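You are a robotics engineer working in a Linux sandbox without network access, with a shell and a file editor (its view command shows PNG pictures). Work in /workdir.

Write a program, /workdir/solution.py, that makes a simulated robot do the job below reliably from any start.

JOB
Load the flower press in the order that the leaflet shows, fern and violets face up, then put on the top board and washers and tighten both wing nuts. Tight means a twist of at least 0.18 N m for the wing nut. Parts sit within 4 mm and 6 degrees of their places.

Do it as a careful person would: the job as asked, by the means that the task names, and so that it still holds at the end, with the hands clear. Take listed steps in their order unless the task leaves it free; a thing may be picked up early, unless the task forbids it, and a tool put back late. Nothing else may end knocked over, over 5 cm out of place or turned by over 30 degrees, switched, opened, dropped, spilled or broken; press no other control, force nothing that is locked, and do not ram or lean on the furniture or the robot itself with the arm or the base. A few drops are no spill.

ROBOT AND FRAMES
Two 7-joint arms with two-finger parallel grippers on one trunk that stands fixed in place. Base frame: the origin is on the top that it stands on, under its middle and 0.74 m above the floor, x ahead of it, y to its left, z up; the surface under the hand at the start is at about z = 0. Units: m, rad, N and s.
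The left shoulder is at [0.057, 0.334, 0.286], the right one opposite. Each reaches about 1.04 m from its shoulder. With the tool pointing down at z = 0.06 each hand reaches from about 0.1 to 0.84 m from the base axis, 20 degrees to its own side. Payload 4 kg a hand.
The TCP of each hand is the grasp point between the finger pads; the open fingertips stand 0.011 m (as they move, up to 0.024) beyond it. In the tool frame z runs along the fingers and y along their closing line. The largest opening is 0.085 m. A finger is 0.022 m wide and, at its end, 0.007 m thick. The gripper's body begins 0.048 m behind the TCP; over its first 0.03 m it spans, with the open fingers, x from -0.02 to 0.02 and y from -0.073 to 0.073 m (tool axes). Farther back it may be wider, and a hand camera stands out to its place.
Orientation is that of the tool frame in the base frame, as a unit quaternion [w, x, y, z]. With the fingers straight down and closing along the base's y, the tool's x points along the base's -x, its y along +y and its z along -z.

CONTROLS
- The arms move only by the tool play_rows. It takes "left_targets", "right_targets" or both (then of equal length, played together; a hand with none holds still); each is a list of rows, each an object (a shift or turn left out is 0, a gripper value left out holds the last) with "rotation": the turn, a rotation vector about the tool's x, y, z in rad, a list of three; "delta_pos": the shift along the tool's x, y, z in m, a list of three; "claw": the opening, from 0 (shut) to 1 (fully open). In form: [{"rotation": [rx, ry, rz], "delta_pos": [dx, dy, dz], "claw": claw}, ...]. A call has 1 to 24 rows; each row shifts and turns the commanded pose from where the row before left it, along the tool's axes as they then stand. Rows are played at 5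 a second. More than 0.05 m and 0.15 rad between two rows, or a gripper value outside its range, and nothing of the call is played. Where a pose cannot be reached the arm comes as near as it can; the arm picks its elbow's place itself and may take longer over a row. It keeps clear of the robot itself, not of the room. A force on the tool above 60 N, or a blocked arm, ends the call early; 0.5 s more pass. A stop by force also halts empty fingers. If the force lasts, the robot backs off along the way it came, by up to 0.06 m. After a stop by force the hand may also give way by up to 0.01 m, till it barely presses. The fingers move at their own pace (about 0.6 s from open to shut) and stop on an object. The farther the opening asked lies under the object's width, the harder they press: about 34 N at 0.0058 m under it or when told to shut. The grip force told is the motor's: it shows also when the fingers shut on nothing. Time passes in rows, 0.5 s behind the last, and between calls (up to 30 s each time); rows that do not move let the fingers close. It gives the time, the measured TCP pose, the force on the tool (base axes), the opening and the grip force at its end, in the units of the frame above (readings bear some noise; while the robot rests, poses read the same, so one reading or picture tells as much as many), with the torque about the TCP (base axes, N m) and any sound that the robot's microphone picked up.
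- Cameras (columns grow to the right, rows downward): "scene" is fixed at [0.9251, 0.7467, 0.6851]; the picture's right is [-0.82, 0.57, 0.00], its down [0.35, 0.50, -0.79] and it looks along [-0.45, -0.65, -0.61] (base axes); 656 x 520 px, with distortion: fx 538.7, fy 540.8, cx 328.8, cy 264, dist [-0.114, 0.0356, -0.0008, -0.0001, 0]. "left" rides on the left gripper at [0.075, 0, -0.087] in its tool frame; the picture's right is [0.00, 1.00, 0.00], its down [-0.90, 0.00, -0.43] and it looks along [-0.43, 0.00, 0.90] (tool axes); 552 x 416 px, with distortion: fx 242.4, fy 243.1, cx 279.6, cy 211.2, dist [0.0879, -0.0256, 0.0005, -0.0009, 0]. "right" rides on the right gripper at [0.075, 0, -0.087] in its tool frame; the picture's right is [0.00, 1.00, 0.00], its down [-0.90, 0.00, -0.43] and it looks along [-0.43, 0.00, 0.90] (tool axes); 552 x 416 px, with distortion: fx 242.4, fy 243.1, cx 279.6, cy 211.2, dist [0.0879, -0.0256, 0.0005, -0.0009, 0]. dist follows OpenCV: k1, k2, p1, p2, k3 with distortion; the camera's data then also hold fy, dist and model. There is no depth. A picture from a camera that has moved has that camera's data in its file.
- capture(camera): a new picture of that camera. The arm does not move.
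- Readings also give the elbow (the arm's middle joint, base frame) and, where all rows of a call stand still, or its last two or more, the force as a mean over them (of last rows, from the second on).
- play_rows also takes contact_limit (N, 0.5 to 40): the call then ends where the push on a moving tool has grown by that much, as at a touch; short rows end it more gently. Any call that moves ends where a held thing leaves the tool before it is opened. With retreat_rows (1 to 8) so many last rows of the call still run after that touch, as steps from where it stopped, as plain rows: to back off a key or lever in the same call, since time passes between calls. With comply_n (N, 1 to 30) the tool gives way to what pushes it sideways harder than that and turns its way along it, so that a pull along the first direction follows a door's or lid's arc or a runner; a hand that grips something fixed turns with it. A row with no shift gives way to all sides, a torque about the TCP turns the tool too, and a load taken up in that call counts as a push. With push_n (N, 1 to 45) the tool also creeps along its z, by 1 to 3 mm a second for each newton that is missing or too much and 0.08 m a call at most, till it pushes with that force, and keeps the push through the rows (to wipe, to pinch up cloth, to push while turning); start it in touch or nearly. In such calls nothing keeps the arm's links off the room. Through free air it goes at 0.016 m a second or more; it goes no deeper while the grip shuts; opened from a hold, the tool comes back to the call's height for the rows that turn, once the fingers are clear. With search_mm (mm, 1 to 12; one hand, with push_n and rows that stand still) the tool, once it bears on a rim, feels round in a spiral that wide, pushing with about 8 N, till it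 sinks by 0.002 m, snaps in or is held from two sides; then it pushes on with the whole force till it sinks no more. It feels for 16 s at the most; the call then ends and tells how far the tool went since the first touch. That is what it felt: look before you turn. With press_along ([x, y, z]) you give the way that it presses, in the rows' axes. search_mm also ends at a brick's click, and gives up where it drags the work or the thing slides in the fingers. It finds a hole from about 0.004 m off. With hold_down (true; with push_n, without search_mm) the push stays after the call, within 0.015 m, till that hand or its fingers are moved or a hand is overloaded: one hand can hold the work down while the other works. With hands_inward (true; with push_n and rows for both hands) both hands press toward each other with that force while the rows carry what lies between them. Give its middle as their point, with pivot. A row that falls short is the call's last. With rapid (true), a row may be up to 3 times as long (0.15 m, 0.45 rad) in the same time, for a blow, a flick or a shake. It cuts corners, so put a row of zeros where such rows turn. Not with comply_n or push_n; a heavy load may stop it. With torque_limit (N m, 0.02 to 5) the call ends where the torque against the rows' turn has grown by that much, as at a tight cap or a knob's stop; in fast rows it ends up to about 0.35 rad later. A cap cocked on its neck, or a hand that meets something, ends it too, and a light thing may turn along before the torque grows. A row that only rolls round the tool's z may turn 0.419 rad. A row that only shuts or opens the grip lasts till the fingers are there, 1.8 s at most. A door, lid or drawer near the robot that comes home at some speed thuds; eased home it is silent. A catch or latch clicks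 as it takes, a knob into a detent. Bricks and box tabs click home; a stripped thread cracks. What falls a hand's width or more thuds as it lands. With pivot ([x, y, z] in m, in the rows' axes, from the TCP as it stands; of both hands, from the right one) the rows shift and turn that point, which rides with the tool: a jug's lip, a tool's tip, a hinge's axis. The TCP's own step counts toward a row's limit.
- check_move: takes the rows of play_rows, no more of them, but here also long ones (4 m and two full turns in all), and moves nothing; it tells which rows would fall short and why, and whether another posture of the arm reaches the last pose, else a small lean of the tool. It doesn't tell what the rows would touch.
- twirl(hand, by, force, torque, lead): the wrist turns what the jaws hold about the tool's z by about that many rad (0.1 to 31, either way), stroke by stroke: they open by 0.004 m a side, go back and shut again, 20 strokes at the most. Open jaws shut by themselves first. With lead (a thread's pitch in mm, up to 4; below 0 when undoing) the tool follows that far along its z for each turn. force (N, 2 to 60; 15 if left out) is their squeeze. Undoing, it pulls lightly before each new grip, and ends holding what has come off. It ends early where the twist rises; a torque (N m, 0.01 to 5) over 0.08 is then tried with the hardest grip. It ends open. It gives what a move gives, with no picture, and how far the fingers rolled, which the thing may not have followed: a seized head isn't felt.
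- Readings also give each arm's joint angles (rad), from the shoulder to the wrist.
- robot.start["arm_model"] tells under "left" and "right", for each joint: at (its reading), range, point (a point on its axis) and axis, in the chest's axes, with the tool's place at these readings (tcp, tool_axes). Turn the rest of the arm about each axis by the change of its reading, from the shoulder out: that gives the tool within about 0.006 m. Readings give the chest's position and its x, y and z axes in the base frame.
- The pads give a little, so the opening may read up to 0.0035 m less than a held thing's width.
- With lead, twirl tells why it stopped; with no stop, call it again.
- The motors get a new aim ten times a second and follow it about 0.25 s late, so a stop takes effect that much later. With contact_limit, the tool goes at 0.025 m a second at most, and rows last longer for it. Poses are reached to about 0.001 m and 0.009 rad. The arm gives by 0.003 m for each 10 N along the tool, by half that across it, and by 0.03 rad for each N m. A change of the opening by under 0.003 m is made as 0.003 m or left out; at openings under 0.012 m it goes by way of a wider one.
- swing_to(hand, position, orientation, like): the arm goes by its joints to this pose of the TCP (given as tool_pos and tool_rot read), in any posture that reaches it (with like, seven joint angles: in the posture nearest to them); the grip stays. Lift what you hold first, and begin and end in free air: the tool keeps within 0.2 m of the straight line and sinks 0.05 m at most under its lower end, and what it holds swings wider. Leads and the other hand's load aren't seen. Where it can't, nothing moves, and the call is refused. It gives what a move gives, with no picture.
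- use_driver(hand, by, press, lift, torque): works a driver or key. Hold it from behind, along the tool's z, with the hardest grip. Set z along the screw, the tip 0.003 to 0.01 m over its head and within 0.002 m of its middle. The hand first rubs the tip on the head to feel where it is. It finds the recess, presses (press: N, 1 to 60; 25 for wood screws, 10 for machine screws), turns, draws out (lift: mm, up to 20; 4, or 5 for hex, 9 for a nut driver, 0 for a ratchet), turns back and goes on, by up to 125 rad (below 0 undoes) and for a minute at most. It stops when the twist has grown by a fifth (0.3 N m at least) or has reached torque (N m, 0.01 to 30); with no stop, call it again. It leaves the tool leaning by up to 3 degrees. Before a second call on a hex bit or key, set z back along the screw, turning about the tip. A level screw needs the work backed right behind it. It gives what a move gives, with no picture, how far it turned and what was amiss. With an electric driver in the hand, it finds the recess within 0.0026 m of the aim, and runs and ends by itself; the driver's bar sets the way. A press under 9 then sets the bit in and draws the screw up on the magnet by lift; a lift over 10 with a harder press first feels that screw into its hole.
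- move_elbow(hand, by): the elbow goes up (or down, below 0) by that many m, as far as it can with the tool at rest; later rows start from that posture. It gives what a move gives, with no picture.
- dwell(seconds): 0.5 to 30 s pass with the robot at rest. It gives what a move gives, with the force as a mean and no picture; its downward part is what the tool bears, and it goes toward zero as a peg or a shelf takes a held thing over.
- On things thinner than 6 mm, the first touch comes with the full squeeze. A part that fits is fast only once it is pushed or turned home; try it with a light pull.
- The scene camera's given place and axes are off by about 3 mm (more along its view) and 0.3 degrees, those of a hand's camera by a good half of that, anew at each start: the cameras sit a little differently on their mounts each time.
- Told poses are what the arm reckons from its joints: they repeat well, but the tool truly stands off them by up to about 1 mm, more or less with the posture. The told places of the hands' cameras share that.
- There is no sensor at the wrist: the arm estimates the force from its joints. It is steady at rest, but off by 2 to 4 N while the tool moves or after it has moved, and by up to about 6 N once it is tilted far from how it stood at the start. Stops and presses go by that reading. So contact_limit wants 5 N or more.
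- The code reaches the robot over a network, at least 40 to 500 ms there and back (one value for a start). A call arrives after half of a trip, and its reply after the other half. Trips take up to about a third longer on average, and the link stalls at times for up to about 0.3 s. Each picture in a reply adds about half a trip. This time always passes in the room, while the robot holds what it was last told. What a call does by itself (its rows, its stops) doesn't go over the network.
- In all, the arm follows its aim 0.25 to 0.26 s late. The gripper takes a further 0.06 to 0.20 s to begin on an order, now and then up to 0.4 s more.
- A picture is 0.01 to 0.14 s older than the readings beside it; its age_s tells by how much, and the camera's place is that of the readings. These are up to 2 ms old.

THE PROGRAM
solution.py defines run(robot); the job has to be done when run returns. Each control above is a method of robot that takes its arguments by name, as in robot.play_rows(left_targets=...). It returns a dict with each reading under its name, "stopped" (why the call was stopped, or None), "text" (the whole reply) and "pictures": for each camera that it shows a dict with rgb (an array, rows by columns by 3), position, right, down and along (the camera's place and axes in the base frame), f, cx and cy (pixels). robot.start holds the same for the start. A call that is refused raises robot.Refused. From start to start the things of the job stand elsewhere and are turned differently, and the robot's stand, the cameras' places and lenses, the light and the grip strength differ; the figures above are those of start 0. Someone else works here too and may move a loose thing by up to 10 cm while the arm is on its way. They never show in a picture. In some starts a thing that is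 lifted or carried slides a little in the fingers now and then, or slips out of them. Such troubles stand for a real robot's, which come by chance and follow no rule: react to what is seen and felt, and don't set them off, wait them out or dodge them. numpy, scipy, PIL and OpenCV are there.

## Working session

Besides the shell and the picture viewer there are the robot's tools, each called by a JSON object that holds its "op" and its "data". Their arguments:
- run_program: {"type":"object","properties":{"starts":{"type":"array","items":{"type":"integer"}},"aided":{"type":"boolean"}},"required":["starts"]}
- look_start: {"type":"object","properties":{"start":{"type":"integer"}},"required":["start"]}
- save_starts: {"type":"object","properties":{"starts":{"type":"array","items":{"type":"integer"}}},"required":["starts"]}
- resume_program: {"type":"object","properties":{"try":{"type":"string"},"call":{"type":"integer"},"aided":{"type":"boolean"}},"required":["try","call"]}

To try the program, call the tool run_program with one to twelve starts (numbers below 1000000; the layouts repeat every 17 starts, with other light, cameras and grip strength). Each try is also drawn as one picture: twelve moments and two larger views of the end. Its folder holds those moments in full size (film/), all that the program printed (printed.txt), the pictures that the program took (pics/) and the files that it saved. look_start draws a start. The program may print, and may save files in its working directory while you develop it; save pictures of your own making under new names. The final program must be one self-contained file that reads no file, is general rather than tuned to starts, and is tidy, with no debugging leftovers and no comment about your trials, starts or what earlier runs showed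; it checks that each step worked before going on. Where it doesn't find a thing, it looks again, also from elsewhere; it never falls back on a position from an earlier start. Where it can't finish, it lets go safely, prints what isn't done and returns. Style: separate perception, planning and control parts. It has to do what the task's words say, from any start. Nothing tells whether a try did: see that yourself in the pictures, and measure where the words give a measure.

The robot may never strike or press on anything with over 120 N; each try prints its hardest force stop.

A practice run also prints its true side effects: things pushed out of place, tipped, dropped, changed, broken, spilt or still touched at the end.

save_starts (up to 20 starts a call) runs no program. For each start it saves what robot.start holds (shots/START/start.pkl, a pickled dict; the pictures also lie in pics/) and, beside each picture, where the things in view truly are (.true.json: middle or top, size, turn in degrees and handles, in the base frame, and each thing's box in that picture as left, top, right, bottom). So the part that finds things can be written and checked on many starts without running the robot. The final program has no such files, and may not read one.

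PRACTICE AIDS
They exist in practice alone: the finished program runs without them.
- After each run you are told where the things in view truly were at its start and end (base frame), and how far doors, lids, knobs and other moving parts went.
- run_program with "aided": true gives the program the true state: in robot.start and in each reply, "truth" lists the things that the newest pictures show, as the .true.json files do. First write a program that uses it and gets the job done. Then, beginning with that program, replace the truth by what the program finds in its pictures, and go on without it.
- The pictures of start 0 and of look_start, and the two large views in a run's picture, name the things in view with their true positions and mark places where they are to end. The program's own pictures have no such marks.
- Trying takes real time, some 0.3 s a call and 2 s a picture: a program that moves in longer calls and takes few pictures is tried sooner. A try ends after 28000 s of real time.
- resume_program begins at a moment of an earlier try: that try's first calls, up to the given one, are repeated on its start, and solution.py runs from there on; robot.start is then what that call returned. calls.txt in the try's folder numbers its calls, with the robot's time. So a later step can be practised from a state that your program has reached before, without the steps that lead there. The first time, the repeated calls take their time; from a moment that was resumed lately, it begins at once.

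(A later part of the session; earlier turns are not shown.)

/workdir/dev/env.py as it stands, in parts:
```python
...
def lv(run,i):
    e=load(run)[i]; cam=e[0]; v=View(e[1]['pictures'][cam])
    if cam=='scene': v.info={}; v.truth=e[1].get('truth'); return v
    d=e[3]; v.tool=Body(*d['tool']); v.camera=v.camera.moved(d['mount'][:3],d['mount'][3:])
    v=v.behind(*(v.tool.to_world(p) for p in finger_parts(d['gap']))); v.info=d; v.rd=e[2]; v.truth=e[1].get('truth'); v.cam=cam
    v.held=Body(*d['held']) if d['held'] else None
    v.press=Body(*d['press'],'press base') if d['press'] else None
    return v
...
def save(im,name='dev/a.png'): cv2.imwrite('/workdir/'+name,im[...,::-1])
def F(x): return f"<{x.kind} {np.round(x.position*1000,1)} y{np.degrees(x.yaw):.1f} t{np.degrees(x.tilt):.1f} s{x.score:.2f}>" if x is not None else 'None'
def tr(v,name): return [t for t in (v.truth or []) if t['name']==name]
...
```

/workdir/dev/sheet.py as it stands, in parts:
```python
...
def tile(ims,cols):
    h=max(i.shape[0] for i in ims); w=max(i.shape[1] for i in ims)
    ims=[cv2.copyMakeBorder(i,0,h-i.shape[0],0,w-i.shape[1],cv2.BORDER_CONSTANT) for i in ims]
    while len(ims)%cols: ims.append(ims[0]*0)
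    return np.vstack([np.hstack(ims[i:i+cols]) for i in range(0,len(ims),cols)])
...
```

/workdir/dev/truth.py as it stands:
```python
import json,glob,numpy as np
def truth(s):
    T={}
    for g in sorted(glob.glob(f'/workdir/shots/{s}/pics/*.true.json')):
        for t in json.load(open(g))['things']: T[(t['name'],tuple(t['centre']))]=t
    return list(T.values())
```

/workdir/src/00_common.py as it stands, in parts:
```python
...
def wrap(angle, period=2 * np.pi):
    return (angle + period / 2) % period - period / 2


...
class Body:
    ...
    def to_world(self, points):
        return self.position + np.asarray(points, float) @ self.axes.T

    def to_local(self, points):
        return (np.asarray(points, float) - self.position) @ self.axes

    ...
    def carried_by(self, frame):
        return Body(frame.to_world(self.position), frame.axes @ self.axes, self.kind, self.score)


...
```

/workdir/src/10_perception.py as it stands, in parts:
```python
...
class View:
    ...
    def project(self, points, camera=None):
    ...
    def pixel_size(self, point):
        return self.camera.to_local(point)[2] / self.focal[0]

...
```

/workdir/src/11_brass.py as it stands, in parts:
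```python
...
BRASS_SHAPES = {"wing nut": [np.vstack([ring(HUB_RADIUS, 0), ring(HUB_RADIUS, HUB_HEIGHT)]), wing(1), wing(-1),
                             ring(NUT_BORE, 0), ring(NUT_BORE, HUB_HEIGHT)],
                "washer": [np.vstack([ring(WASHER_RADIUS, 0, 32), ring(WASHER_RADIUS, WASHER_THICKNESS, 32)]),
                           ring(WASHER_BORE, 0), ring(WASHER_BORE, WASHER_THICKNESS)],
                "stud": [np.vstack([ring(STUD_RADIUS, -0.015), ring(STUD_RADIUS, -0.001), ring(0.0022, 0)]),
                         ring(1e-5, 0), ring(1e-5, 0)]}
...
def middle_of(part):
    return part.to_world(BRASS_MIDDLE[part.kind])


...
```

```bash
cd /workdir && cat src/20_planning.py src/21_grasps.py
```

```text
# ======================================================================================
# Planning: what the arms can reach, what they would touch, and the way between two poses
# ======================================================================================

UPPER_ARM, FOREARM, HAND_LENGTH = 0.421, 0.3145, 0.3095
REACH_RANGE = (0.262, 0.712)        # shoulder to wrist
WRIST_BEND_RANGE = (0.30, 1.95)
ROLL_OVERRUN = 0.35                 # the elbow's swing adds this much to the last joint's range
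ROW_SHIFT, ROW_TURN, ROW_ROLL = 0.045, 0.14, 0.30
TRAVEL_HEIGHT = 0.115
HIGH_TRAVEL = 0.36


def shoulder(side):
    return np.array([0.058, 0.333 * side, 0.286])


def hand_spheres(gap):
    """Spheres (x, y, z, radius) round the hand in tool axes; the first four are the fingers."""
    tip = fingertip_depth(gap)
    spheres = [(0, s * (gap / 2 + 0.003), tip - back, 0.012) for s in (1, -1) for back in (0.010, 0.030)]
    for s in (1, -1):
        spheres += [(0, s * (gap / 2 + 0.012), -0.035, 0.021), (0, s * (0.036 + 0.2 * gap), -0.062, 0.022),
                    (-0.039, s * 0.012, -0.096, 0.021), (0.060, s * 0.027, -0.153, 0.024)]
    spheres += [(0.080, 0, -0.099, 0.021), (0, 0, -0.100, 0.041), (0, 0, -0.135, 0.041)]
    spheres += [(0, 0, -back, 0.047) for back in (0.18, 0.22, 0.265, HAND_LENGTH)]
    return np.array(spheres)


def reference_posture(side, poses):
    """Elbow, wrist, reach, wrist bend and hand roll for these poses, with the elbow straight up."""
    axes = tool_axes(poses)
    along = axes[:, :, 2]
    wrist = poses[:, :3] - HAND_LENGTH * along
    reach = np.linalg.norm(wrist - shoulder(side), axis=1)
    out = unit(wrist - shoulder(side))
    span = np.clip(reach, 0.11, UPPER_ARM + FOREARM - 1e-4)
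    ahead = (UPPER_ARM ** 2 - FOREARM ** 2 + span ** 2) / (2 * span)
    above = np.sqrt(np.maximum(UPPER_ARM ** 2 - ahead ** 2, 0))
    elbow = shoulder(side) + out * ahead[:, None] + unit(UP - out * out[:, 2:]) * above[:, None]
    forearm = unit(wrist - elbow)
    bend = np.arccos(np.clip(np.sum(forearm * along, axis=1), -1, 1))
    hinge = unit(np.cross(forearm, along))
    roll = side * np.arctan2(-np.sum(np.cross(hinge, axes[:, :, 1]) * along, axis=1),
                             np.sum(hinge * axes[:, :, 1], axis=1))
    return elbow, wrist, reach, bend, roll


def capsule_distance(points, a, b, radius):
    share = np.clip((points - a) @ (b - a) / max((b - a) @ (b - a), 1e-12), 0, 1)
    return np.linalg.norm(points - a - share[..., None] * (b - a), axis=-1) - radius


def box_distance(points, body, half_size):
    excess = np.abs(body.to_local(points)) - half_size
    return np.linalg.norm(np.maximum(excess, 0), axis=-1) + np.minimum(excess.max(axis=-1), 0)


def leaflet_distance(points, leaflet):
    """Distance to the wedge that the leaning leaflet and its foot take up."""
    on_sheet = leaflet.to_local(points)
    back = -(points - leaflet.position) @ unit(leaflet.axes[:, 2] * [1, 1, 0])
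    across = np.abs(on_sheet[..., 0]) - LEAFLET_WIDTH / 2
    profile = np.maximum.reduce([on_sheet[..., 2], on_sheet[..., 1] - LEAFLET_LENGTH, -back, back - 0.195,
                                 points[..., 2] - LEAFLET_LENGTH * np.cos(LEAFLET_LEAN)])
    return np.hypot(np.maximum(across, 0), np.maximum(profile, 0)) + np.minimum(np.maximum(across, profile), 0)


@dataclass
class Layout:
    """What is known of the table, as far as the hands have to keep clear of it."""
    press: Body = None
    leaflet: Body = None
    racks: list = field(default_factory=list)
    layers: list = field(default_factory=list)      # those that still lie about
    stack: list = field(default_factory=list)       # the kinds of those on the press
    pegs: list = field(default_factory=list)        # the tops of the washers' pegs
    floor: float = 0.0                              # the hands stay above this height

    @property
    def stack_top(self):
        return BASE_SIZE[2] + sum(LAYER_SIZE[kind][2] - SETTLING for kind in self.stack)

    @property
    def top_of_press(self):
        if not self.stack:
            return self.press
        return Body.level(*self.press.position[:2], self.stack_top, self.press.yaw, self.stack[-1])

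    def seat(self, kind, underside, end=None, turned=0.0):
        """The pose of a layer over both studs, or of a brass part over the one at that end."""
        if kind in LAYER_SIZE:
            return Body.level(*self.press.position[:2], underside + LAYER_SIZE[kind][2], self.press.yaw + turned, kind)
        return Body.level(*studs_of(self.press)[end][:2], underside, self.press.yaw + turned, kind)

    def ground_height(self, points, but=None):
        """The height of what lies under these points, but for one layer."""
        boxes = [(rack, RACK_SIZE) for rack in self.racks] + [(self.press, BASE_SIZE)]
        boxes += [(rack.moved([RAILS_MIDDLE + side * RAIL_SPACING / 2, 0, RAIL_TOP - RACK_SIZE[2]], np.zeros(3)),
                   (RAIL_WIDTH, RACK_SIZE[1])) for rack in self.racks for side in (1, -1)]
        boxes += [(layer, LAYER_SIZE[layer.kind]) for layer in self.layers if layer is not but]
        boxes += [(self.top_of_press, BOX_SIZE[self.top_of_press.kind])]
        boxes += [(Body(top, np.eye(3)), (0.011, 0.011)) for top in [*self.pegs, *studs_of(self.press)]]
        height = np.zeros(points.shape[:-1])
        for box, size in boxes:
            over = (np.abs(box.to_local(points)[..., :2]) < np.array(size[:2]) / 2 + 0.0008).all(axis=-1)
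            height = np.maximum(height, over * box.position[2])
        return height


@dataclass
class Planner:
    """Plans for one arm, with the other arm standing still."""
    side: int
    layout: Layout
    other_arm: list = field(default_factory=list)   # capsules (end, end, radius)
    gap: float = MAX_GAP
    load: float = 0.0                               # half the length of a carried layer

    def clearance(self, poses, at_work=False):
        """For each pose, the room that is left beyond the safety margins; negative is too near.

        At work, the fingers are meant to be among the things on the table and are not checked.
        """
        poses = np.atleast_2d(poses)
        spheres = hand_spheres(self.gap)
        if self.load:
            spheres = np.vstack([[(x, 0, 0.012, 0.032) for x in np.linspace(-1, 1, 4) * (self.load - 0.018)],
                                 spheres])
        fingers = 8 if self.load else 4
        hand = poses[:, None, :3] + np.einsum("nij,kj->nki", tool_axes(poses), spheres[:, :3])
        elbow, wrist = reference_posture(self.side, poses)[:2]
        root = shoulder(self.side)
        links = [wrist + share * (elbow - wrist) for share in (0.2, 0.4, 0.6, 0.8, 1.0)]
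        links += [elbow + share * (root - elbow) for share in (0.25, 0.5)]
        points = np.concatenate([hand, np.stack(links, axis=1)], axis=1)
        radii = np.concatenate([spheres[:, 3], np.full(len(links), 0.047)])

        room = np.full(points.shape[:2], np.inf)
        fixed = [(np.array([-0.01, 0, 0.0]), np.array([-0.01, 0, 0.06]), 0.058),
                 (np.array([-0.01, 0, 0.0]), np.array([-0.10, 0, 0.9]), 0.03)]
        for a, b, radius in fixed + self.other_arm:
            room = np.minimum(room, capsule_distance(points, a, b, radius) - 0.012)
        own = np.minimum(capsule_distance(hand, root * [1, 1, 0], root, 0.048),
                         [capsule_distance(h, root, e, 0.047) for h, e in zip(hand, elbow)])
        room[:, :len(spheres)] = np.minimum(room[:, :len(spheres)], own - 0.012)
        if self.layout.leaflet is not None:
            room = np.minimum(room, leaflet_distance(points, self.layout.leaflet) - 0.014)
        low = self.low_things(points) - 0.004
        low[:, :fingers if at_work else fingers - 4] = np.inf
        return (np.minimum(room, low) - radii).min(axis=1)

    def low_things(self, points):
        layout = self.layout
        distance = points[..., 2] - layout.floor
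        for rack in layout.racks:
            distance = np.minimum(distance, box_distance(points, rack, [RACK_SIZE[0] / 2, RACK_SIZE[1] / 2, 0.008]))
        for layer in layout.layers:
            distance = np.minimum(distance, box_distance(points, layer, np.array(LAYER_SIZE[layer.kind]) * [0.5, 0.5, 0]))
        if layout.press is not None:
            distance = np.minimum(distance, box_distance(points, layout.press, [0.098, 0.038, 0.030]))
            for stud in studs_of(layout.press):
                distance = np.minimum(distance, capsule_distance(points, stud - 0.02 * UP, stud, 0.012))
        return distance

    def in_reach(self, poses):
        _, _, reach, bend, _ = reference_posture(self.side, np.atleast_2d(poses))
        return ((reach > REACH_RANGE[0]) & (reach < REACH_RANGE[1])
                & (bend > WRIST_BEND_RANGE[0]) & (bend < WRIST_BEND_RANGE[1]))

    def allows(self, poses, at_work=False):
        """Whether the arm can take all these poses."""
        return bool(self.in_reach(poses).all() and self.clearance(poses, at_work).min() > 0)

    def effort(self, start, roll, goals):
        """About how many rows it takes from start, where the hand's roll is roll, through these goals.

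        The roll runs from 0 to a full turn, which is the last joint's range.
        """
        rolls = reference_posture(self.side, np.array(goals))[4] % (2 * np.pi)
        legs = np.diff([start, *goals], axis=0)
        swings = np.hypot(np.diff(rolls, prepend=roll), legs[:, 4])
        cramped = max(0.0, np.abs(rolls - np.pi).max() - 2.5)
        return np.maximum(np.linalg.norm(legs[:, :3], axis=1) / ROW_SHIFT, swings / ROW_TURN).sum() + 25 * cramped

    def passable(self, waypoints, roll, slack):
        poses = path_poses(waypoints, 0.025, 0.15)
        _, _, reach, bend, rolls = reference_posture(self.side, poses)
        rolls = np.unwrap(rolls)
        rolls += 2 * np.pi * np.round((roll - rolls[0]) / (2 * np.pi))
        limit = max(np.pi + ROLL_OVERRUN, abs(rolls[0] - np.pi) + 0.2)
        if np.abs(rolls - np.pi).max() > limit or abs(rolls[-1] - np.pi) > np.pi + ROLL_OVERRUN:
            return False
        if reach.min() < min(REACH_RANGE[0], reach[0]) - 0.005 or reach.max() > max(REACH_RANGE[1], reach[0]) + 0.005:
            return False
        if bend.min() < min(WRIST_BEND_RANGE[0], bend[0]) - 0.05 or bend.max() > WRIST_BEND_RANGE[1] + 0.05:
            return False
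        return self.clearance(poses).min() > slack

    def routes(self, start, roll, goal):
        """Yields free ways from start to goal as lists of waypoints, the quickest first."""
        slack = min(0.0, self.clearance(np.array([start, goal])).min() - 0.001)
        root = shoulder(self.side)
        options = []
        for winding in (-1, 0, 1):
            end = goal.copy()
            end[3] = start[3] + wrap(goal[3] - start[3]) + 2 * np.pi * winding
            bearing = [np.arctan2(*(pose[:2] - root[:2])[::-1]) for pose in (start, end)]
            end_roll = roll + self.side * (end[3] - start[3] - wrap(bearing[1] - bearing[0]))
            if abs(end_roll - np.pi) > np.pi + 1.6:
                continue
            cramped = 25 * max(0.0, abs(end_roll - np.pi) - 2.5)
            ways = [[]]
            for height in (TRAVEL_HEIGHT, 0.2, HIGH_TRAVEL):
                ways.append([raised(pose, max(0.0, height - pose[2])) for pose in (start, end)])
            level = max(start[2], end[2], TRAVEL_HEIGHT)
            for x, y, z in itertools.product((0.3, 0.42, 0.55), (-0.36, -0.18, 0.0, 0.18, 0.36), (level, HIGH_TRAVEL)):
                if np.hypot(x - root[0], y - root[1]) < 0.66:
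                    early, late = np.array([x, y, z, start[3], 0, 0]), np.array([x, y, z, end[3], 0, 0])
                    ways += [[(early + late) / 2], [early], [late], [early, late]]
                    ways.append([raised(start, z - start[2]), (early + late) / 2, raised(end, z - end[2])])
            options += [(path_rows([start, *way, end]) + cramped + 2 * len(way), [start, *way, end]) for way in ways]
        for _, waypoints in sorted(options, key=lambda option: option[0]):
            if self.passable(waypoints, roll, slack):
                yield waypoints[1:]


def studs_of(press):
    """The tops of both studs; the press's own point is the middle of its base's top."""
    return press.to_world([[s * STUD_OFFSET, 0, STUD_TOP - BASE_SIZE[2]] for s in (-1, 1)])


def leg_rows(a, b, shift=ROW_SHIFT, swing=ROW_TURN):
    tilting = np.abs(b[4:] - a[4:]).sum()
    return max(np.linalg.norm(b[:3] - a[:3]) / shift, np.hypot(b[3] - a[3], tilting) / swing)


def path_rows(waypoints):
    return sum(leg_rows(a, b) for a, b in zip(waypoints, waypoints[1:]))


def path_poses(waypoints, shift=ROW_SHIFT, swing=ROW_TURN):
    """The waypoints with evenly spaced poses between them."""
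    poses = [waypoints[0][None]]
    for a, b in zip(waypoints, waypoints[1:]):
        steps = int(np.ceil(leg_rows(a, b, shift, swing) - 1e-6))
        poses.append(np.linspace(a, b, steps + 1)[1:])
    return np.vstack(poses)


def viewpoint(target, distance, yaw, pitch):
    """The tool pose at which the hand's camera looks at target from that distance."""
    pose = np.array([0, 0, 0, yaw, pitch, 0.0])
    return shifted(pose, target - tool_axes(pose) @ (CAMERA_OFFSET + distance * CAMERA_AXIS))


# ======================================================================================
# Planning: grasps and places to set things down
# ======================================================================================

POINTING_DOWN = np.diag([-1.0, 1.0, -1.0])
TIP_CLEARANCE = 0.0003
PITCH_RANGE = np.radians([-42, 60])     # beyond it the hand's body or camera would meet the table
SELF_RIGHTING = np.radians(24)          # a nut that is let go within this of upright stands up


@dataclass
class Grasp:
    pose: np.ndarray
    width: float
    opening: float
    cost: float = 0.0
    feel: bool = False                  # whether the fingertips have to find the ground by touch


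def fingertip_points(*gaps):
    """Points on the lower edges of both fingers at these openings, in tool axes."""
    return np.array([(x, side * (gap / 2 + out), fingertip_depth(gap) - back) for gap in gaps for side in (1, -1)
                     for x in (-PAD_HALF_WIDTH, 0, PAD_HALF_WIDTH)
                     for out, back in ((0, 0), (0.007, 0), (0, 0.012), (0.010, 0.012), (0.013, 0.025))])


def clear_of_ground(grasp, layout, but=None):
    """Lifts a grasp till the fingers, open or shut, are above the ground. Returns by how much."""
    points = tool_frame(grasp.pose).to_world(fingertip_points(*np.linspace(grasp.width, grasp.opening, 3)))
    room = (points[:, 2] - layout.ground_height(points, but)).min() - TIP_CLEARANCE
    grasp.pose, grasp.feel = raised(grasp.pose, max(0.0, -room)), room < 0.001
    return max(0.0, -room)


def flat_grasps(thing, width, underside, offsets, yaws, layout):
    """Grasps across a flat thing, with the fingertips a little under it where there is room."""
    grasps = []
    for yaw, offset, spare in itertools.product(yaws, offsets, (0.016, 0.008)):
        frame = thing.moved(np.zeros(3), yaw * UP)
        depth = underside + 0.0045 - fingertip_depth(width)
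        grasp = Grasp(tool_pose(frame.to_world([-offset, 0, -depth]), frame.axes @ POINTING_DOWN), width, width + spare)
        lift = clear_of_ground(grasp, layout, thing)
        grasp.cost = 4000 * lift + 500 * abs(offset - offsets[0]) + 8 * (spare < 0.01)
        if lift < 0.0045 + max(underside, WASHER_THICKNESS) - 0.0009:
            grasps.append(grasp)
    return grasps


def layer_grasps(layer, layout):
    """The top board is taken a little off its middle, so that the camera sees its end."""
    length, width, thickness = LAYER_SIZE[layer.kind]
    offsets = (length - LAYER_SIZE["vent card"][0]) / 2 + np.array([0, 0.015, 0.03])
    return flat_grasps(layer, width, thickness, offsets, (0, np.pi), layout)


def washer_grasps(washer, layout):
    return flat_grasps(washer, 2 * WASHER_RADIUS, 0.0, [0.0], np.radians(np.arange(0, 360, 15)), layout)


def upright_pitch(held):
    """The tool's pitch at which a nut that is held like this stands upright."""
    return np.arctan2(held.axes[0, 2], -held.axes[2, 2])


def nut_grasps(nut, layout):
    """Grasps on both wing tips. For a lying nut the hand leans the way that helps to stand it up."""
    tips = nut.to_world([[side * NUT_SPAN / 2, 0, WING_TIP_HEIGHT] for side in (1, -1)])
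    slope = np.arcsin(nut.axes[2, 0])
    upright, grasps = nut.tilt < 0.1, []
    pitches = np.radians(np.arange(-20, 21, 10) if upright else np.arange(-40, 51, 5))
    for side, pitch, offset in itertools.product((1, -1), pitches, [0.0] if upright else np.arange(-8, 9, 2) / 1000):
        axes = turn_z(nut.yaw - side * np.pi / 2) @ turn([side * (slope - np.clip(slope, -0.35, 0.35)), 0, 0])
        axes = axes @ tool_axes([0, 0, 0, 0, pitch, 0])
        width = abs((tips[0] - tips[1]) @ axes[:, 1])
        grasp = Grasp(tool_pose(tips.mean(axis=0) - axes @ [offset, 0, fingertip_depth(width) - 0.009], axes),
                      width, width + 0.013)
        clear_of_ground(grasp, layout)
        frame = tool_frame(grasp.pose)
        on_pads = frame.to_local(tips)
        margin = min((fingertip_depth(width) - on_pads[:, 2]).min(), PAD_HALF_WIDTH - np.abs(on_pads[:, 0]).max())
        needed = upright_pitch(nut.seen_from(frame))
        left_over = abs(needed - np.clip(needed, *PITCH_RANGE))
        if margin > 0.0002:
            grasp.cost = (150 * abs(needed) if upright else 60 * left_over + 60 * (left_over > SELF_RIGHTING))
            grasp.cost += 60 * max(0.0, 1 - margin / 0.004) ** 2 + 500 * abs(offset)
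            grasps.append(grasp)
    return grasps


def resting(pose, held, gap, layout):
    """This pose, lowered or lifted till the held thing or the fingers just clear the ground."""
    frame = tool_frame(pose)
    points = np.vstack([frame.to_world(fingertip_points(gap, gap + 0.012)), corners_of(held.carried_by(frame))])
    return raised(pose, TIP_CLEARANCE - (points[:, 2] - layout.ground_height(points)).min())


def free_spots(layout, others, across=RAILS_MIDDLE, height=0.0):
    """(place, yaw) on a line along each rack, clear of the layers and of these points."""
    spots = [(rack.to_world([across, y, height]), rack.yaw) for rack in layout.racks for y in (-0.123, -0.041, 0.041, 0.123)]
    taken = [layer.position for layer in layout.layers] + list(others)
    return [spot for spot in spots if all(np.linalg.norm(spot[0] - point) > 0.06 for point in taken)]


def flat_set_downs(held, layout, others):
    """(cost, pose) of ways to lay a layer across the rails, or a washer on one, where the fingers can take it again."""
    if held.kind == "washer":
        spots = [spot for side in (1, -1) for spot in free_spots(layout, others, RAILS_MIDDLE + side * RAIL_SPACING / 2)]
        yaws, top = (np.pi / 2, -np.pi / 2), RAIL_TOP
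    else:
        spots, yaws, top = free_spots(layout, others), (0, np.pi), RAIL_TOP + LAYER_SIZE[held.kind][2]
    return [(0.0, pose_for(held, Body.level(*spot[:2], top, yaw + turned))) for spot, yaw in spots for turned in yaws]


def nut_set_downs(held, gap, layout, others):
    """(cost, pose) of ways to stand a held nut up, or else to lay it on its side for a better grasp."""
    needed = upright_pitch(held)
    reached = np.clip(needed, *PITCH_RANGE)
    pitches = [(60 * abs(needed - pitch), pitch) for pitch in reached - np.sign(needed) * np.radians([0, 5, 10, 15])
               if abs(needed - pitch) < SELF_RIGHTING]
    pitches += [(100, needed - np.sign(needed) * np.pi / 2)] if abs(needed) > 0.8 else []
    options, spots = [], [spot for spot, _ in free_spots(layout, others)]
    for (cost, pitch), yaw, spot in itertools.product(pitches, np.radians(np.arange(0, 360, 20)), spots):
        pose = np.array([0, 0, 0, yaw, pitch, 0])
        pose = resting(shifted(pose, spot - tool_axes(pose) @ held.to_world(BRASS_MIDDLE["wing nut"])), held, gap, layout)
        fall = corners_of(held.carried_by(tool_frame(pose)))[:, 2].min() - spot[2]
        options.append((cost + 3000 * fall, pose))
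    return options


def look_pairs(grasp_pose):
    """Pairs of poses for two views of what lies at a grasp, the second of them straight behind the grasp."""
    axes = tool_axes(grasp_pose)
    behind = shifted(grasp_pose, -0.065 * axes[:, 2])
    shifts = [axes @ shift for shift in ([-0.07, 0, -0.005], [-0.045, 0.06, -0.005], [-0.045, -0.06, -0.005])]
    return [[shifted(behind, [*shift[:2], max(shift[2], 0.0)]), behind] for shift in shifts]


def press_lookout(press, yaw):
    """A pose along the press from which the hand sees both its sides and at least one end."""
    return np.array([*press.position[:2], TRAVEL_HEIGHT, yaw, 0, 0])


def cross_lookouts(press):
    """Poses across the press, from which the hand sees both its ends past a held layer."""
    return [np.array([*(press.position + back * heading(yaw))[:2], 0.15, yaw, 0, 0])
            for back in (CAMERA_OFFSET[0], 0.045) for yaw in (press.yaw + np.pi / 2, press.yaw - np.pi / 2)]


def holding_grasps(layout, stud):
    """Grasps across the top board at the far end from a stud, with the hand leaning away from it."""
    away = unit((layout.press.position - stud) * [1, 1, 0])
    width, grasps = LAYER_SIZE["top board"][1], []
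    for turned, lean, along in itertools.product((0, np.pi), np.radians([35, 28, 21, 14]), (0.084, 0.068)):
        yaw = layout.press.yaw + turned
        pose = np.array([0, 0, 0, yaw, lean * np.sign(heading(yaw) @ away), 0])
        pad = (layout.press.position + along * away) * [1, 1, 0] + (layout.stack_top - 0.006) * UP
        pose = shifted(pose, pad - tool_axes(pose)[:, 2] * (fingertip_depth(width) - 0.006))
        grasps.append(Grasp(pose, width, width + 0.02, 30 * abs(lean - 0.55) + 300 * (0.084 - along)))
    return grasps


def turning_sweep(side, stud):
    """Capsules round an arm that turns a nut on this stud."""
    pose = np.array([*(stud + 0.012 * UP), 0, 0, 0])
    elbow, wrist = (joint[0] for joint in reference_posture(side, pose[None])[:2])
    return [(stud + 0.05 * UP, stud + 0.09 * UP, 0.065), (stud + 0.11 * UP, stud + 0.17 * UP, 0.101),
            (stud, wrist, 0.047), (wrist, elbow, 0.047), (elbow, shoulder(side), 0.047)]
```

```bash
cd /workdir && cat src/11_brass.py dev/env.py; sed -n 1,40p dev/t4.py
```

```text
# ======================================================================================
# Perception: the brass parts
# ======================================================================================

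def ring(radius, height, count=20):
    angles = np.linspace(0, 2 * np.pi, count, endpoint=False)
    return np.column_stack([radius * np.cos(angles), radius * np.sin(angles), np.full(count, height)])


def wing(side):
    return np.array([(side * out, y * WING_THICKNESS / 2, up) for out, up in WING_OUTLINE for y in (-1, 1)])


# Convex pieces, then both mouths of the bore. A part's own point is the middle of its foot.
BRASS_SHAPES = {"wing nut": [np.vstack([ring(HUB_RADIUS, 0), ring(HUB_RADIUS, HUB_HEIGHT)]), wing(1), wing(-1),
                             ring(NUT_BORE, 0), ring(NUT_BORE, HUB_HEIGHT)],
                "washer": [np.vstack([ring(WASHER_RADIUS, 0, 32), ring(WASHER_RADIUS, WASHER_THICKNESS, 32)]),
                           ring(WASHER_BORE, 0), ring(WASHER_BORE, WASHER_THICKNESS)],
                "stud": [np.vstack([ring(STUD_RADIUS, -0.015), ring(STUD_RADIUS, -0.001), ring(0.0022, 0)]),
                         ring(1e-5, 0), ring(1e-5, 0)]}
BRASS_CORNERS = {kind: np.vstack(shape) for kind, shape in BRASS_SHAPES.items()}
BRASS_MIDDLE = {"wing nut": 0.0085 * UP, "washer": WASHER_THICKNESS / 2 * UP, "stud": -0.007 * UP}


def middle_of(part):
    return part.to_world(BRASS_MIDDLE[part.kind])


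def brass_evidence(view, distance):
    """For each pixel, from -1 to 1, whether it shows brass: yellower than what is round it, or glaring."""
    window = int(0.02 * view.focal[0] / distance) * 2 + 1
    around = tone_of(cv2.medianBlur(view.rgb.astype(np.uint8), window).astype(np.float32)) - view.cast
    tones = view.tones
    yellow = (tones[..., 1] - 0.40 - 0.5 * np.clip(around[..., 1], 0, 0.45)) / 0.2
    yellow = np.minimum(yellow, np.minimum(tones[..., 0] + 0.1, 0.75 - tones[..., 0]) / 0.1)
    glare = np.minimum((tones[..., 2] - around[..., 2] - 0.45) / 0.15, (view.rgb[..., :2].mean(axis=2) - 200) / 25)
    return np.clip(np.maximum(yellow, glare), -1, 1)


def steel_evidence(view, distance):
    """For each pixel, from -1 to 1, whether it shows steel rather than the top board's red wood."""
    window = int(0.012 * view.focal[0] / distance) * 2 + 1
    wood = tone_of(cv2.medianBlur(view.rgb.astype(np.uint8), window).astype(np.float32)) - view.cast
    grey = (0.55 * wood[..., 0] - view.tones[..., 0]) / 0.06
    return np.clip(np.minimum(grey, np.maximum(0.0, (view.tones[..., 2] - wood[..., 2] + 0.3) / 0.5)), -1, 1)


def find_brass(view, leaflet, height=0.012):
    """Places at that height where the view shows a brass thing of about a washer's or a nut's size."""
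    distance = (view.eye[2] - height) / max(-view.camera.axes[2, 2], 0.5)
    brass = cv2.morphologyEx((brass_evidence(view, distance) > 0).astype(np.uint8), cv2.MORPH_CLOSE, np.ones((3, 3)))
    count, labels, stats, centres = cv2.connectedComponentsWithStats(brass)
    plain = view.share("table", "rack", *LAYER_SIZE)
    spots = []
    for label in range(1, count):
        ray = view.ray(centres[label])
        if ray[2] > -0.2 or stats[label, cv2.CC_STAT_AREA] < 10:
            continue
        point = view.eye + ray * (height - view.eye[2]) / ray[2]
        size = view.pixel_size(point)
        area = stats[label, cv2.CC_STAT_AREA] * size ** 2
        length = 2 * cv2.minEnclosingCircle(np.argwhere(labels == label).astype(np.float32))[1] * size
        around = point + np.vstack([ring(0.028, 0), ring(0.04, 0)])
        if (30e-6 < area < 750e-6 and length < 0.055 and in_plain_sight(view, leaflet, point[None])[0]
                and (WORK_AREA[0] < point[:2]).all() and (point[:2] < WORK_AREA[1]).all()):
            kind = "washer" if length < 0.024 else "wing nut"
            score = pixel_values(plain, view.project(around)).mean() * min(1.0, area / 120e-6)
            spots.append(Body(point - BRASS_MIDDLE[kind], np.eye(3), kind, score))
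    return spots


class Patch:
    """The enlarged evidence for brass round one point of a view, to compare silhouettes with."""
    ZOOM = 2

    def __init__(self, view, point, metal=brass_evidence):
        self.view = view
        self.scale = view.pixel_size(point) / self.ZOOM
        half = int(0.030 / self.scale)
        self.corner = view.project(point) - half / self.ZOOM
        pixels = self.corner + np.stack(np.meshgrid(*[np.arange(2 * half) / self.ZOOM] * 2), axis=-1)
        evidence = metal(view, view.camera.to_local(point)[2])
        self.evidence = (pixel_values(evidence, pixels) * view.inside(pixels)).astype(np.float32)
        labels, count = ndimage.label(ndimage.binary_closing(self.evidence > 0, iterations=3))
        nearness = np.exp(-0.5 * ((pixels - view.project(point)) ** 2).sum(axis=-1) * (self.ZOOM * self.scale / 0.008) ** 2)
        self.blob = labels == (1 + np.argmax(ndimage.sum(nearness, labels, range(1, count + 1))) if count else -1)
        self.ray = view.ray(pixels[self.blob].mean(axis=0) if count else view.project(point))

    def silhouette(self, part):
        corners = (self.view.project(part.to_world(BRASS_CORNERS[part.kind])) - self.corner) * self.ZOOM
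        *pieces, mouth, far_mouth = np.split(corners.astype(np.float32),
                                             np.cumsum([len(piece) for piece in BRASS_SHAPES[part.kind]])[:-1])
        mask = np.zeros(self.evidence.shape, np.uint8)
        for piece in pieces:
            cv2.fillConvexPoly(mask, np.int32(16 * cv2.convexHull(piece) + 0.5), 1, shift=4)
        area, opening = cv2.intersectConvexConvex(mouth, far_mouth)
        if area > 4:
            cv2.fillConvexPoly(mask, np.int32(16 * opening + 0.5), 0, shift=4)
        return mask

    def support(self, part):
        """The evidence within the part's silhouette, in square millimetres."""
        return float(np.vdot(self.evidence, self.silhouette(part))) * (1000 * self.scale) ** 2

    def evidence_at(self, points):
        return pixel_values(self.evidence, (self.view.project(points) - self.corner) * self.ZOOM)

    def overlap(self, part):
        mask = self.silhouette(part) > 0
        return (mask & (self.evidence > 0)).sum() / max((mask | self.blob).sum(), 1)


def refine_brass(patches, guess, spread, tries=400):
    """Fits a brass part's silhouettes; spread is how far guess may be off. The score is their overlap."""
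    free, middle = spread > 0, BRASS_MIDDLE[guess.kind]

    def posed(values):
        change = np.eye(6)[free].T @ values
        return guess.moved(middle + change[:3], change[3:]).moved(-middle, np.zeros(3))

    def score(values):
        part = posed(values)
        return sum(patch.support(part) for patch in patches) - 0.7 * ((values / spread[free]) ** 2).sum()

    values = np.zeros(free.sum())
    for size in (1.0, -0.4):
        steps = size * np.minimum(spread, np.repeat([0.0015, 0.15], 3))[free]
        values, _ = climb(score, values, steps, tries // 2)
    part = posed(values)
    part.score = np.mean([patch.overlap(part) for patch in patches])
    return part


def fit_brass(views, point):
    """Tells whether a washer or a wing nut lies near this point, and how, from two or more views."""
    patches = [Patch(view, point) for view in views]
    across = [np.eye(3) - np.outer(patch.ray, patch.ray) for patch in patches]
    level = 0.002 * np.outer(UP, UP)
    middle = np.linalg.solve(sum(across) + level, sum(a @ view.eye for a, view in zip(across, views)) + level @ point)

    def placed(kind, axes):
        return Body(middle - axes @ BRASS_MIDDLE[kind], axes, kind)

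    def support(part):
        return sum(patch.support(part) for patch in patches)

    washer = refine_brass(patches, placed("washer", np.eye(3)), np.array([0.005, 0.005, 0.005, 0.05, 0.05, 0]))
    if washer.score > 0.8:
        return washer
    stances = [Rotation.from_euler("ZXZ", [azimuth, tilt, roll], degrees=True).as_matrix()
               for tilt in (0, 30, 60, 75, 90, 110, 130, 155, 180)
               for azimuth in np.arange(0, 360, 18 / max(np.sin(np.radians(tilt)), 0.05))
               for roll in ((-40, -20, 0, 20, 40) if 50 < tilt < 140 else range(0, 180, 15))]
    guesses = []
    for guess in sorted((placed("wing nut", axes) for axes in stances), key=support, reverse=True)[:60]:
        if len(guesses) < 5 and all(guess.axes[:, 2] @ other.axes[:, 2] < np.cos(0.45) for other in guesses):
            guesses.append(guess)
    loose = np.repeat([0.005, 0.5], 3)
    nut = max((refine_brass(patches, guess, loose, 240) for guess in guesses), key=support)
    if nut.tilt < 0.3:
        nut, loose = placed("wing nut", turn_z(nut.yaw)), loose * [1, 1, 1, 0, 0, 1]
    return max(washer, refine_brass(patches, nut, loose), key=lambda part: part.score)
import glob,sys,pickle,time
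sys.path.insert(0,'/workdir/dev')
exec(''.join(open(f).read() for f in sorted(glob.glob('/workdir/src/*.py'))))
from sheet import tile
from truth import truth
np.set_printoptions(precision=2,suppress=True,linewidth=200)
def hand_view(pic,gap=0.085):
    v=View(pic); v.gap=gap
    m=Body(CAMERA_OFFSET,np.column_stack([[0,1,0],unit(np.array([-0.9017,0,-0.4324])),unit(np.array([-0.4324,0,0.9017]))]))
    ax=v.camera.axes@m.axes.T; v.tool=Body(v.camera.position-ax@CAMERA_OFFSET,ax); return v
def draw_box(im,view,b,col=(0,255,0),k=1):
    pts,_=box_outline(b.kind,b.to_local(view.eye))
    for p in view.project(b.to_world(pts)): cv2.circle(im,tuple(((p+0.5)*k-0.5).round().astype(int).tolist()),1,col,-1)
_L={}
def load(run):
    if run not in _L: _L[run]=pickle.load(open(f'/workdir/runs/{run}/log.pkl','rb'))
    return _L[run]
def lv(run,i):
    e=load(run)[i]; cam=e[0]; v=View(e[1]['pictures'][cam])
    if cam=='scene': v.info={}; v.truth=e[1].get('truth'); return v
    d=e[3]; v.tool=Body(*d['tool']); v.camera=v.camera.moved(d['mount'][:3],d['mount'][3:])
    v=v.behind(*(v.tool.to_world(p) for p in finger_parts(d['gap']))); v.info=d; v.rd=e[2]; v.truth=e[1].get('truth'); v.cam=cam
    v.held=Body(*d['held']) if d['held'] else None
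    v.press=Body(*d['press'],'press base') if d['press'] else None
    return v
def up(v,k=2): return cv2.resize(np.clip(v.rgb,0,255).astype(np.uint8),None,fx=k,fy=k,interpolation=cv2.INTER_CUBIC)
def save(im,name='dev/a.png'): cv2.imwrite('/workdir/'+name,im[...,::-1])
def F(x): return f"<{x.kind} {np.round(x.position*1000,1)} y{np.degrees(x.yaw):.1f} t{np.degrees(x.tilt):.1f} s{x.score:.2f}>" if x is not None else 'None'
def tr(v,name): return [t for t in (v.truth or []) if t['name']==name]
def show_edges(v,body,reach=0.006,k=2):
    im=up(v,k); im[cv2.resize(v.hidden,im.shape[1::-1],interpolation=cv2.INTER_NEAREST)>0,2]=200
    e=find_edges(v,body,reach); draw_box(im,v,body,k=k)
    if e:
        for p,w in zip(e.pixels,e.weights): cv2.circle(im,tuple(((p+0.5)*k-0.5).round().astype(int).tolist()),2,(255,int(255*(1-w)),0),-1)
    return im
exec(open('/workdir/dev/env.py').read())
ims=[]
def overlay(v,part):
    p=Patch(v,middle_of(part)); m=p.silhouette(part); n=m.shape[0]
    pix=p.corner+np.stack(np.meshgrid(*[np.arange(n)/p.ZOOM]*2),-1)
    im=pixel_values(v.rgb,pix)[:,:,::-1].astype(np.uint8).copy()
    cv2.drawContours(im,cv2.findContours(m,cv2.RETR_LIST,cv2.CHAIN_APPROX_NONE)[0],-1,(255,0,0),1)
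    return cv2.resize(im,(200,200))
if __name__=='__main__':
  for s in (2,5,8,9,13,15):
    log=pickle.load(open(f'runs/010_start{s}/log.pkl','rb')); T=truth(s); t=[t for t in T if 'base' in t['name']][0]
    P=Body.level(*t['centre'][:2],0.02,np.radians(t['yaw']),'press base')
    B=[t for t in T if t['name'] in('washer','wing nut')]
    lf=find_leaflet(View(log[0][2]['pictures']['scene']))
    for tag,c,r,rd in log:
        if tag in('scene','survey'):
            v=View(r['pictures'][c]) if c=='scene' else hand_view(r['pictures'][c])
            print(s,tag,c,[(round(float(b.score),2),int(1000*min(np.linalg.norm(b.position-t['centre']) for t in B))) for b in find_brass(v,lf) if b.score>0.15])
    for cam in('left','right'):
        vs=[hand_view(r['pictures'][c]) for tag,c,r,rd in log if tag=='press' and c==cam]
        m=fit_mount(vs,fit_box(vs,P)); groups={}
        for tag,c,r,rd in log:
            if tag in('wing nut','washer') and c==cam:
                v=hand_view(r['pictures'][c]); aim=v.camera.to_world([0,0,0.15]); v.camera=v.camera.moved(m[:3],m[3:])
                groups.setdefault(int(np.argmin([np.linalg.norm(aim-t['centre']) for t in B])),[]).append(v)
        for k,vs in groups.items():
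            t=B[k]; t0=time.time(); f=fit_brass(vs[:2],np.array(t['centre'])+[0.003,-0.002,0.0])
            c=f.to_world([0,0,0.0095 if 'nut' in f.kind else 0.0008])
            print('  ',cam,t['name'],len(vs),f.kind,round(f.score,2),(c-t['centre'])*1000,'yaw',round(np.degrees(wrap(f.yaw-np.radians(t['yaw']),np.pi)),1),'tilt',round(np.degrees(f.tilt)),t['tilt'],'roll',round(np.degrees(np.arcsin(f.axes[2,0]))),round(time.time()-t0,1))
            ims+=[overlay(v,f) for v in vs]
  cv2.imwrite('dev/a.png',tile(ims,8))
```

```bash
cd /workdir && cat > dev/u1.py <<'E'
exec(open('/workdir/dev/env.py').read())
def crop(v,parts,centre=None,half=0.03,n=300):
    c=v.project(centre if centre is not None else middle_of(parts[0])); s=v.pixel_size(centre if centre is not None else middle_of(parts[0])); z=n/(2*half/s)
    pix=c+ (np.stack(np.meshgrid(*[np.arange(n)]*2),-1)-n/2)/z
    im=cv2.remap(np.clip(v.rgb,0,255).astype(np.uint8),pix[...,0].astype(np.float32),pix[...,1].astype(np.float32),cv2.INTER_CUBIC)
    im=np.clip(255*(im/255.)**0.7,0,255).astype(np.uint8)
    for part,col in zip(parts,[(0,255,0),(0,255,255),(255,0,255)]):
        for piece in BRASS_SHAPES[part.kind]:
            q=((v.project(part.to_world(piece))-c)*z+n/2).astype(np.float32)
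            cv2.polylines(im,[np.int32(cv2.convexHull(q)*16)],True,col,1,cv2.LINE_AA,4)
    return im
if __name__=='__main__':
    ims=[]
    for i in (48,49,50,51,56,57,91,92,93,94,101,102,103,104,107,108):
        v=lv('014_start5',i); h=v.held.carried_by(v.tool)
        t=min(tr(v,h.kind),key=lambda t:np.linalg.norm(np.array(t['centre'])-h.position)) if tr(v,h.kind) else None
        print(i,F(v.held),t and (v.tool.to_local(t['centre'])*1000,t.get('tilt'),round(np.degrees(wrap(np.radians(t['yaw'])-h.yaw,np.pi)),1)))
        im=crop(v,[]if 0 else [h]); cv2.putText(im,str(i),(5,15),0,0.5,(255,255,255)); ims.append(im)
    save(tile(ims,4))
E
python3 dev/u1.py; python3 -c "
exec(open('/workdir/dev/env.py').read())
print(lv('014_start5',50).truth)"
```

```text
48 <washer [ 0.7  0.  18.8] y-180.0 t179.8 s0.00> (array([ 0.29, -0.55, 17.29]), 2, np.float64(22.5))
49 <washer [-0.2  0.5 18.2] y178.3 t177.7 s0.00> (array([-0.1 ,  0.56, 17.64]), 1, np.float64(20.6))
50 <washer [-0.1  0.5 18.2] y178.7 t175.6 s0.00> (array([ 0.05,  0.52, 15.96]), 2, np.float64(20.9))
51 <washer [-0.8  0.6 17.7] y177.4 t175.5 s0.00> (array([-0.4 ,  0.38, 15.58]), 3, np.float64(19.7))
56 <washer [-0.9  0.5 17.6] y173.1 t176.4 s0.00> (array([ 0.33, -0.24, 15.42]), 3, np.float64(15.6))
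57 <washer [-0.9  0.6 17.6] y170.0 t176.6 s0.00> (array([-0.04,  0.17, 15.32]), 2, np.float64(12.9))
91 <wing nut [ 0.1 -0.1 28.1] y-89.8 t179.8 s0.00> (array([-0.38,  0.05, 20.04]), 0, np.float64(-0.1))
92 <wing nut [ 0.2  0.1 28.2] y-87.6 t177.0 s0.00> (array([-0.88,  0.06, 19.66]), 3, np.float64(1.8))
93 <wing nut [ 0.3 -0.1 28.3] y-86.1 t175.7 s0.00> (array([-0.42,  0.36, 20.08]), 4, np.float64(2.9))
94 <wing nut [ 0.4  0.  28.4] y-86.8 t176.6 s0.00> (array([-1.15, -0.31, 19.28]), 1, np.float64(2.6))
101 <wing nut [-2.2  0.  28.6] y90.3 t169.9 s0.00> (array([-0.62, -0.19, 19.8 ]), 10, np.float64(0.0))
102 <wing nut [-2.8  0.1 28.5] y91.0 t166.3 s0.00> (array([-1.21, -0.23, 19.55]), 4, np.float64(0.1))
103 <wing nut [-2.  -0.4 28.8] y94.5 t167.6 s0.00> (array([-1.51,  0.05, 19.99]), 6, np.float64(3.0))
104 <wing nut [-1.2 -1.5 28.9] y99.7 t166.9 s0.00> (array([-1.48, -0.63, 20.06]), 11, np.float64(8.0))
107 <wing nut [-2.  -1.3 28.6] y99.5 t163.6 s0.00> (array([-1.66, -0.46, 19.85]), 12, np.float64(7.1))
108 <wing nut [-1.2 -1.5 28.9] y99.7 t166.5 s0.00> (array([-0.88, -0.23, 20.16]), 12, np.float64(7.7))
[{'name': 'press base', 'centre': [0.418, -0.007, 0.032], 'size': [0.196, 0.076, 0.063], 'yaw': 112.0, 'tilt': 0, 'foot_top_z': [0.0, 0.063]}, {'name': 'vent card', 'centre': [0.419, -0.007, 0.035], 'size': [0.172, 0.05, 0.003], 'yaw': 113.0, 'tilt': 0, 'foot_top_z': [0.033, 0.036]}, {'name': 'fern blotter', 'centre': [0.419, -0.006, 0.024], 'size': [0.172, 0.05, 0.002], 'yaw': -68.0, 'tilt': 0, 'foot_top_z': [0.023, 0.025]}, {'name': 'cover blotter', 'centre': [0.418, -0.006, 0.026], 'size': [0.172, 0.05, 0.002], 'yaw': 112.0, 'tilt': 0, 'foot_top_z': [0.025, 0.027]}, {'name': 'vent card', 'centre': [0.419, -0.007, 0.021], 'size': [0.172, 0.05, 0.003], 'yaw': 112.0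, 'tilt': 0, 'foot_top_z': [0.02, 0.023]}, {'name': 'violet blotter', 'centre': [0.419, -0.007, 0.031], 'size': [0.172, 0.05, 0.002], 'yaw': 113.0, 'tilt': 0, 'foot_top_z': [0.03, 0.032]}, {'name': 'cover blotter', 'centre': [0.419, -0.007, 0.032], 'size': [0.172, 0.05, 0.002], 'yaw': 113.0, 'tilt': 0, 'foot_top_z': [0.031, 0.033]}, {'name': 'vent card', 'centre': [0.419, -0.007, 0.028], 'size': [0.172, 0.05, 0.003], 'yaw': -68.0, 'tilt': 0, 'foot_top_z': [0.027, 0.03]}, {'name': 'top board', 'centre': [0.418, -0.007, 0.042], 'size': [0.196, 0.054, 0.012], 'yaw': -68.0, 'tilt': 0, 'foot_top_z': [0.036, 0.048]}, {'name': 'washer', 'centre': [0.144, -0.233, 0.015], 'size': [0.018, 0.018, 0.002], 'yaw': 43.0, 'tilt': 0, 'foot_top_z': [0.014, 0.016]}, {'name': 'washer', 'centre': [0.391, 0.059, 0.072], 'size': [0.018, 0.018, 0.002], 'yaw': -47.0, 'tilt': 2, 'foot_top_z': [0.071, 0.073]}, {'name': 'wing nut', 'centre': [0.199, -0.291, 0.016], 'size': [0.036, 0.014, 0.019], 'yaw': 133.0, 'tilt': 0, 'foot_top_z': [0.006, 0.025]}, {'name': 'wing nut', 'centre': [0.749, 0.249, 0.016], 'size': [0.036, 0.014, 0.019], 'yaw': 138.0, 'tilt': 0, 'foot_top_z': [0.006, 0.025]}, {'name': 'flower press leaflet', 'centre': [0.227, 0.2, 0.133], 'size': [0.42, 0.193, 0.265], 'yaw': 42.0, 'tilt': 0, 'foot_top_z': [0.0, 0.265]}, {'name': 'left sheet rack', 'centre': [0.251, -0.188, 0.009], 'size': [0.26, 0.316, 0.018], 'yaw': 43.0, 'tilt': 0, 'foot_top_z': [0.0, 0.018]}, {'name': 'right sheet rack', 'centre': [0.647, 0.195, 0.009], 'size': [0.26, 0.316, 0.018], 'yaw': 48.0, 'tilt': 0, 'foot_top_z': [0.0, 0.018]}]
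```

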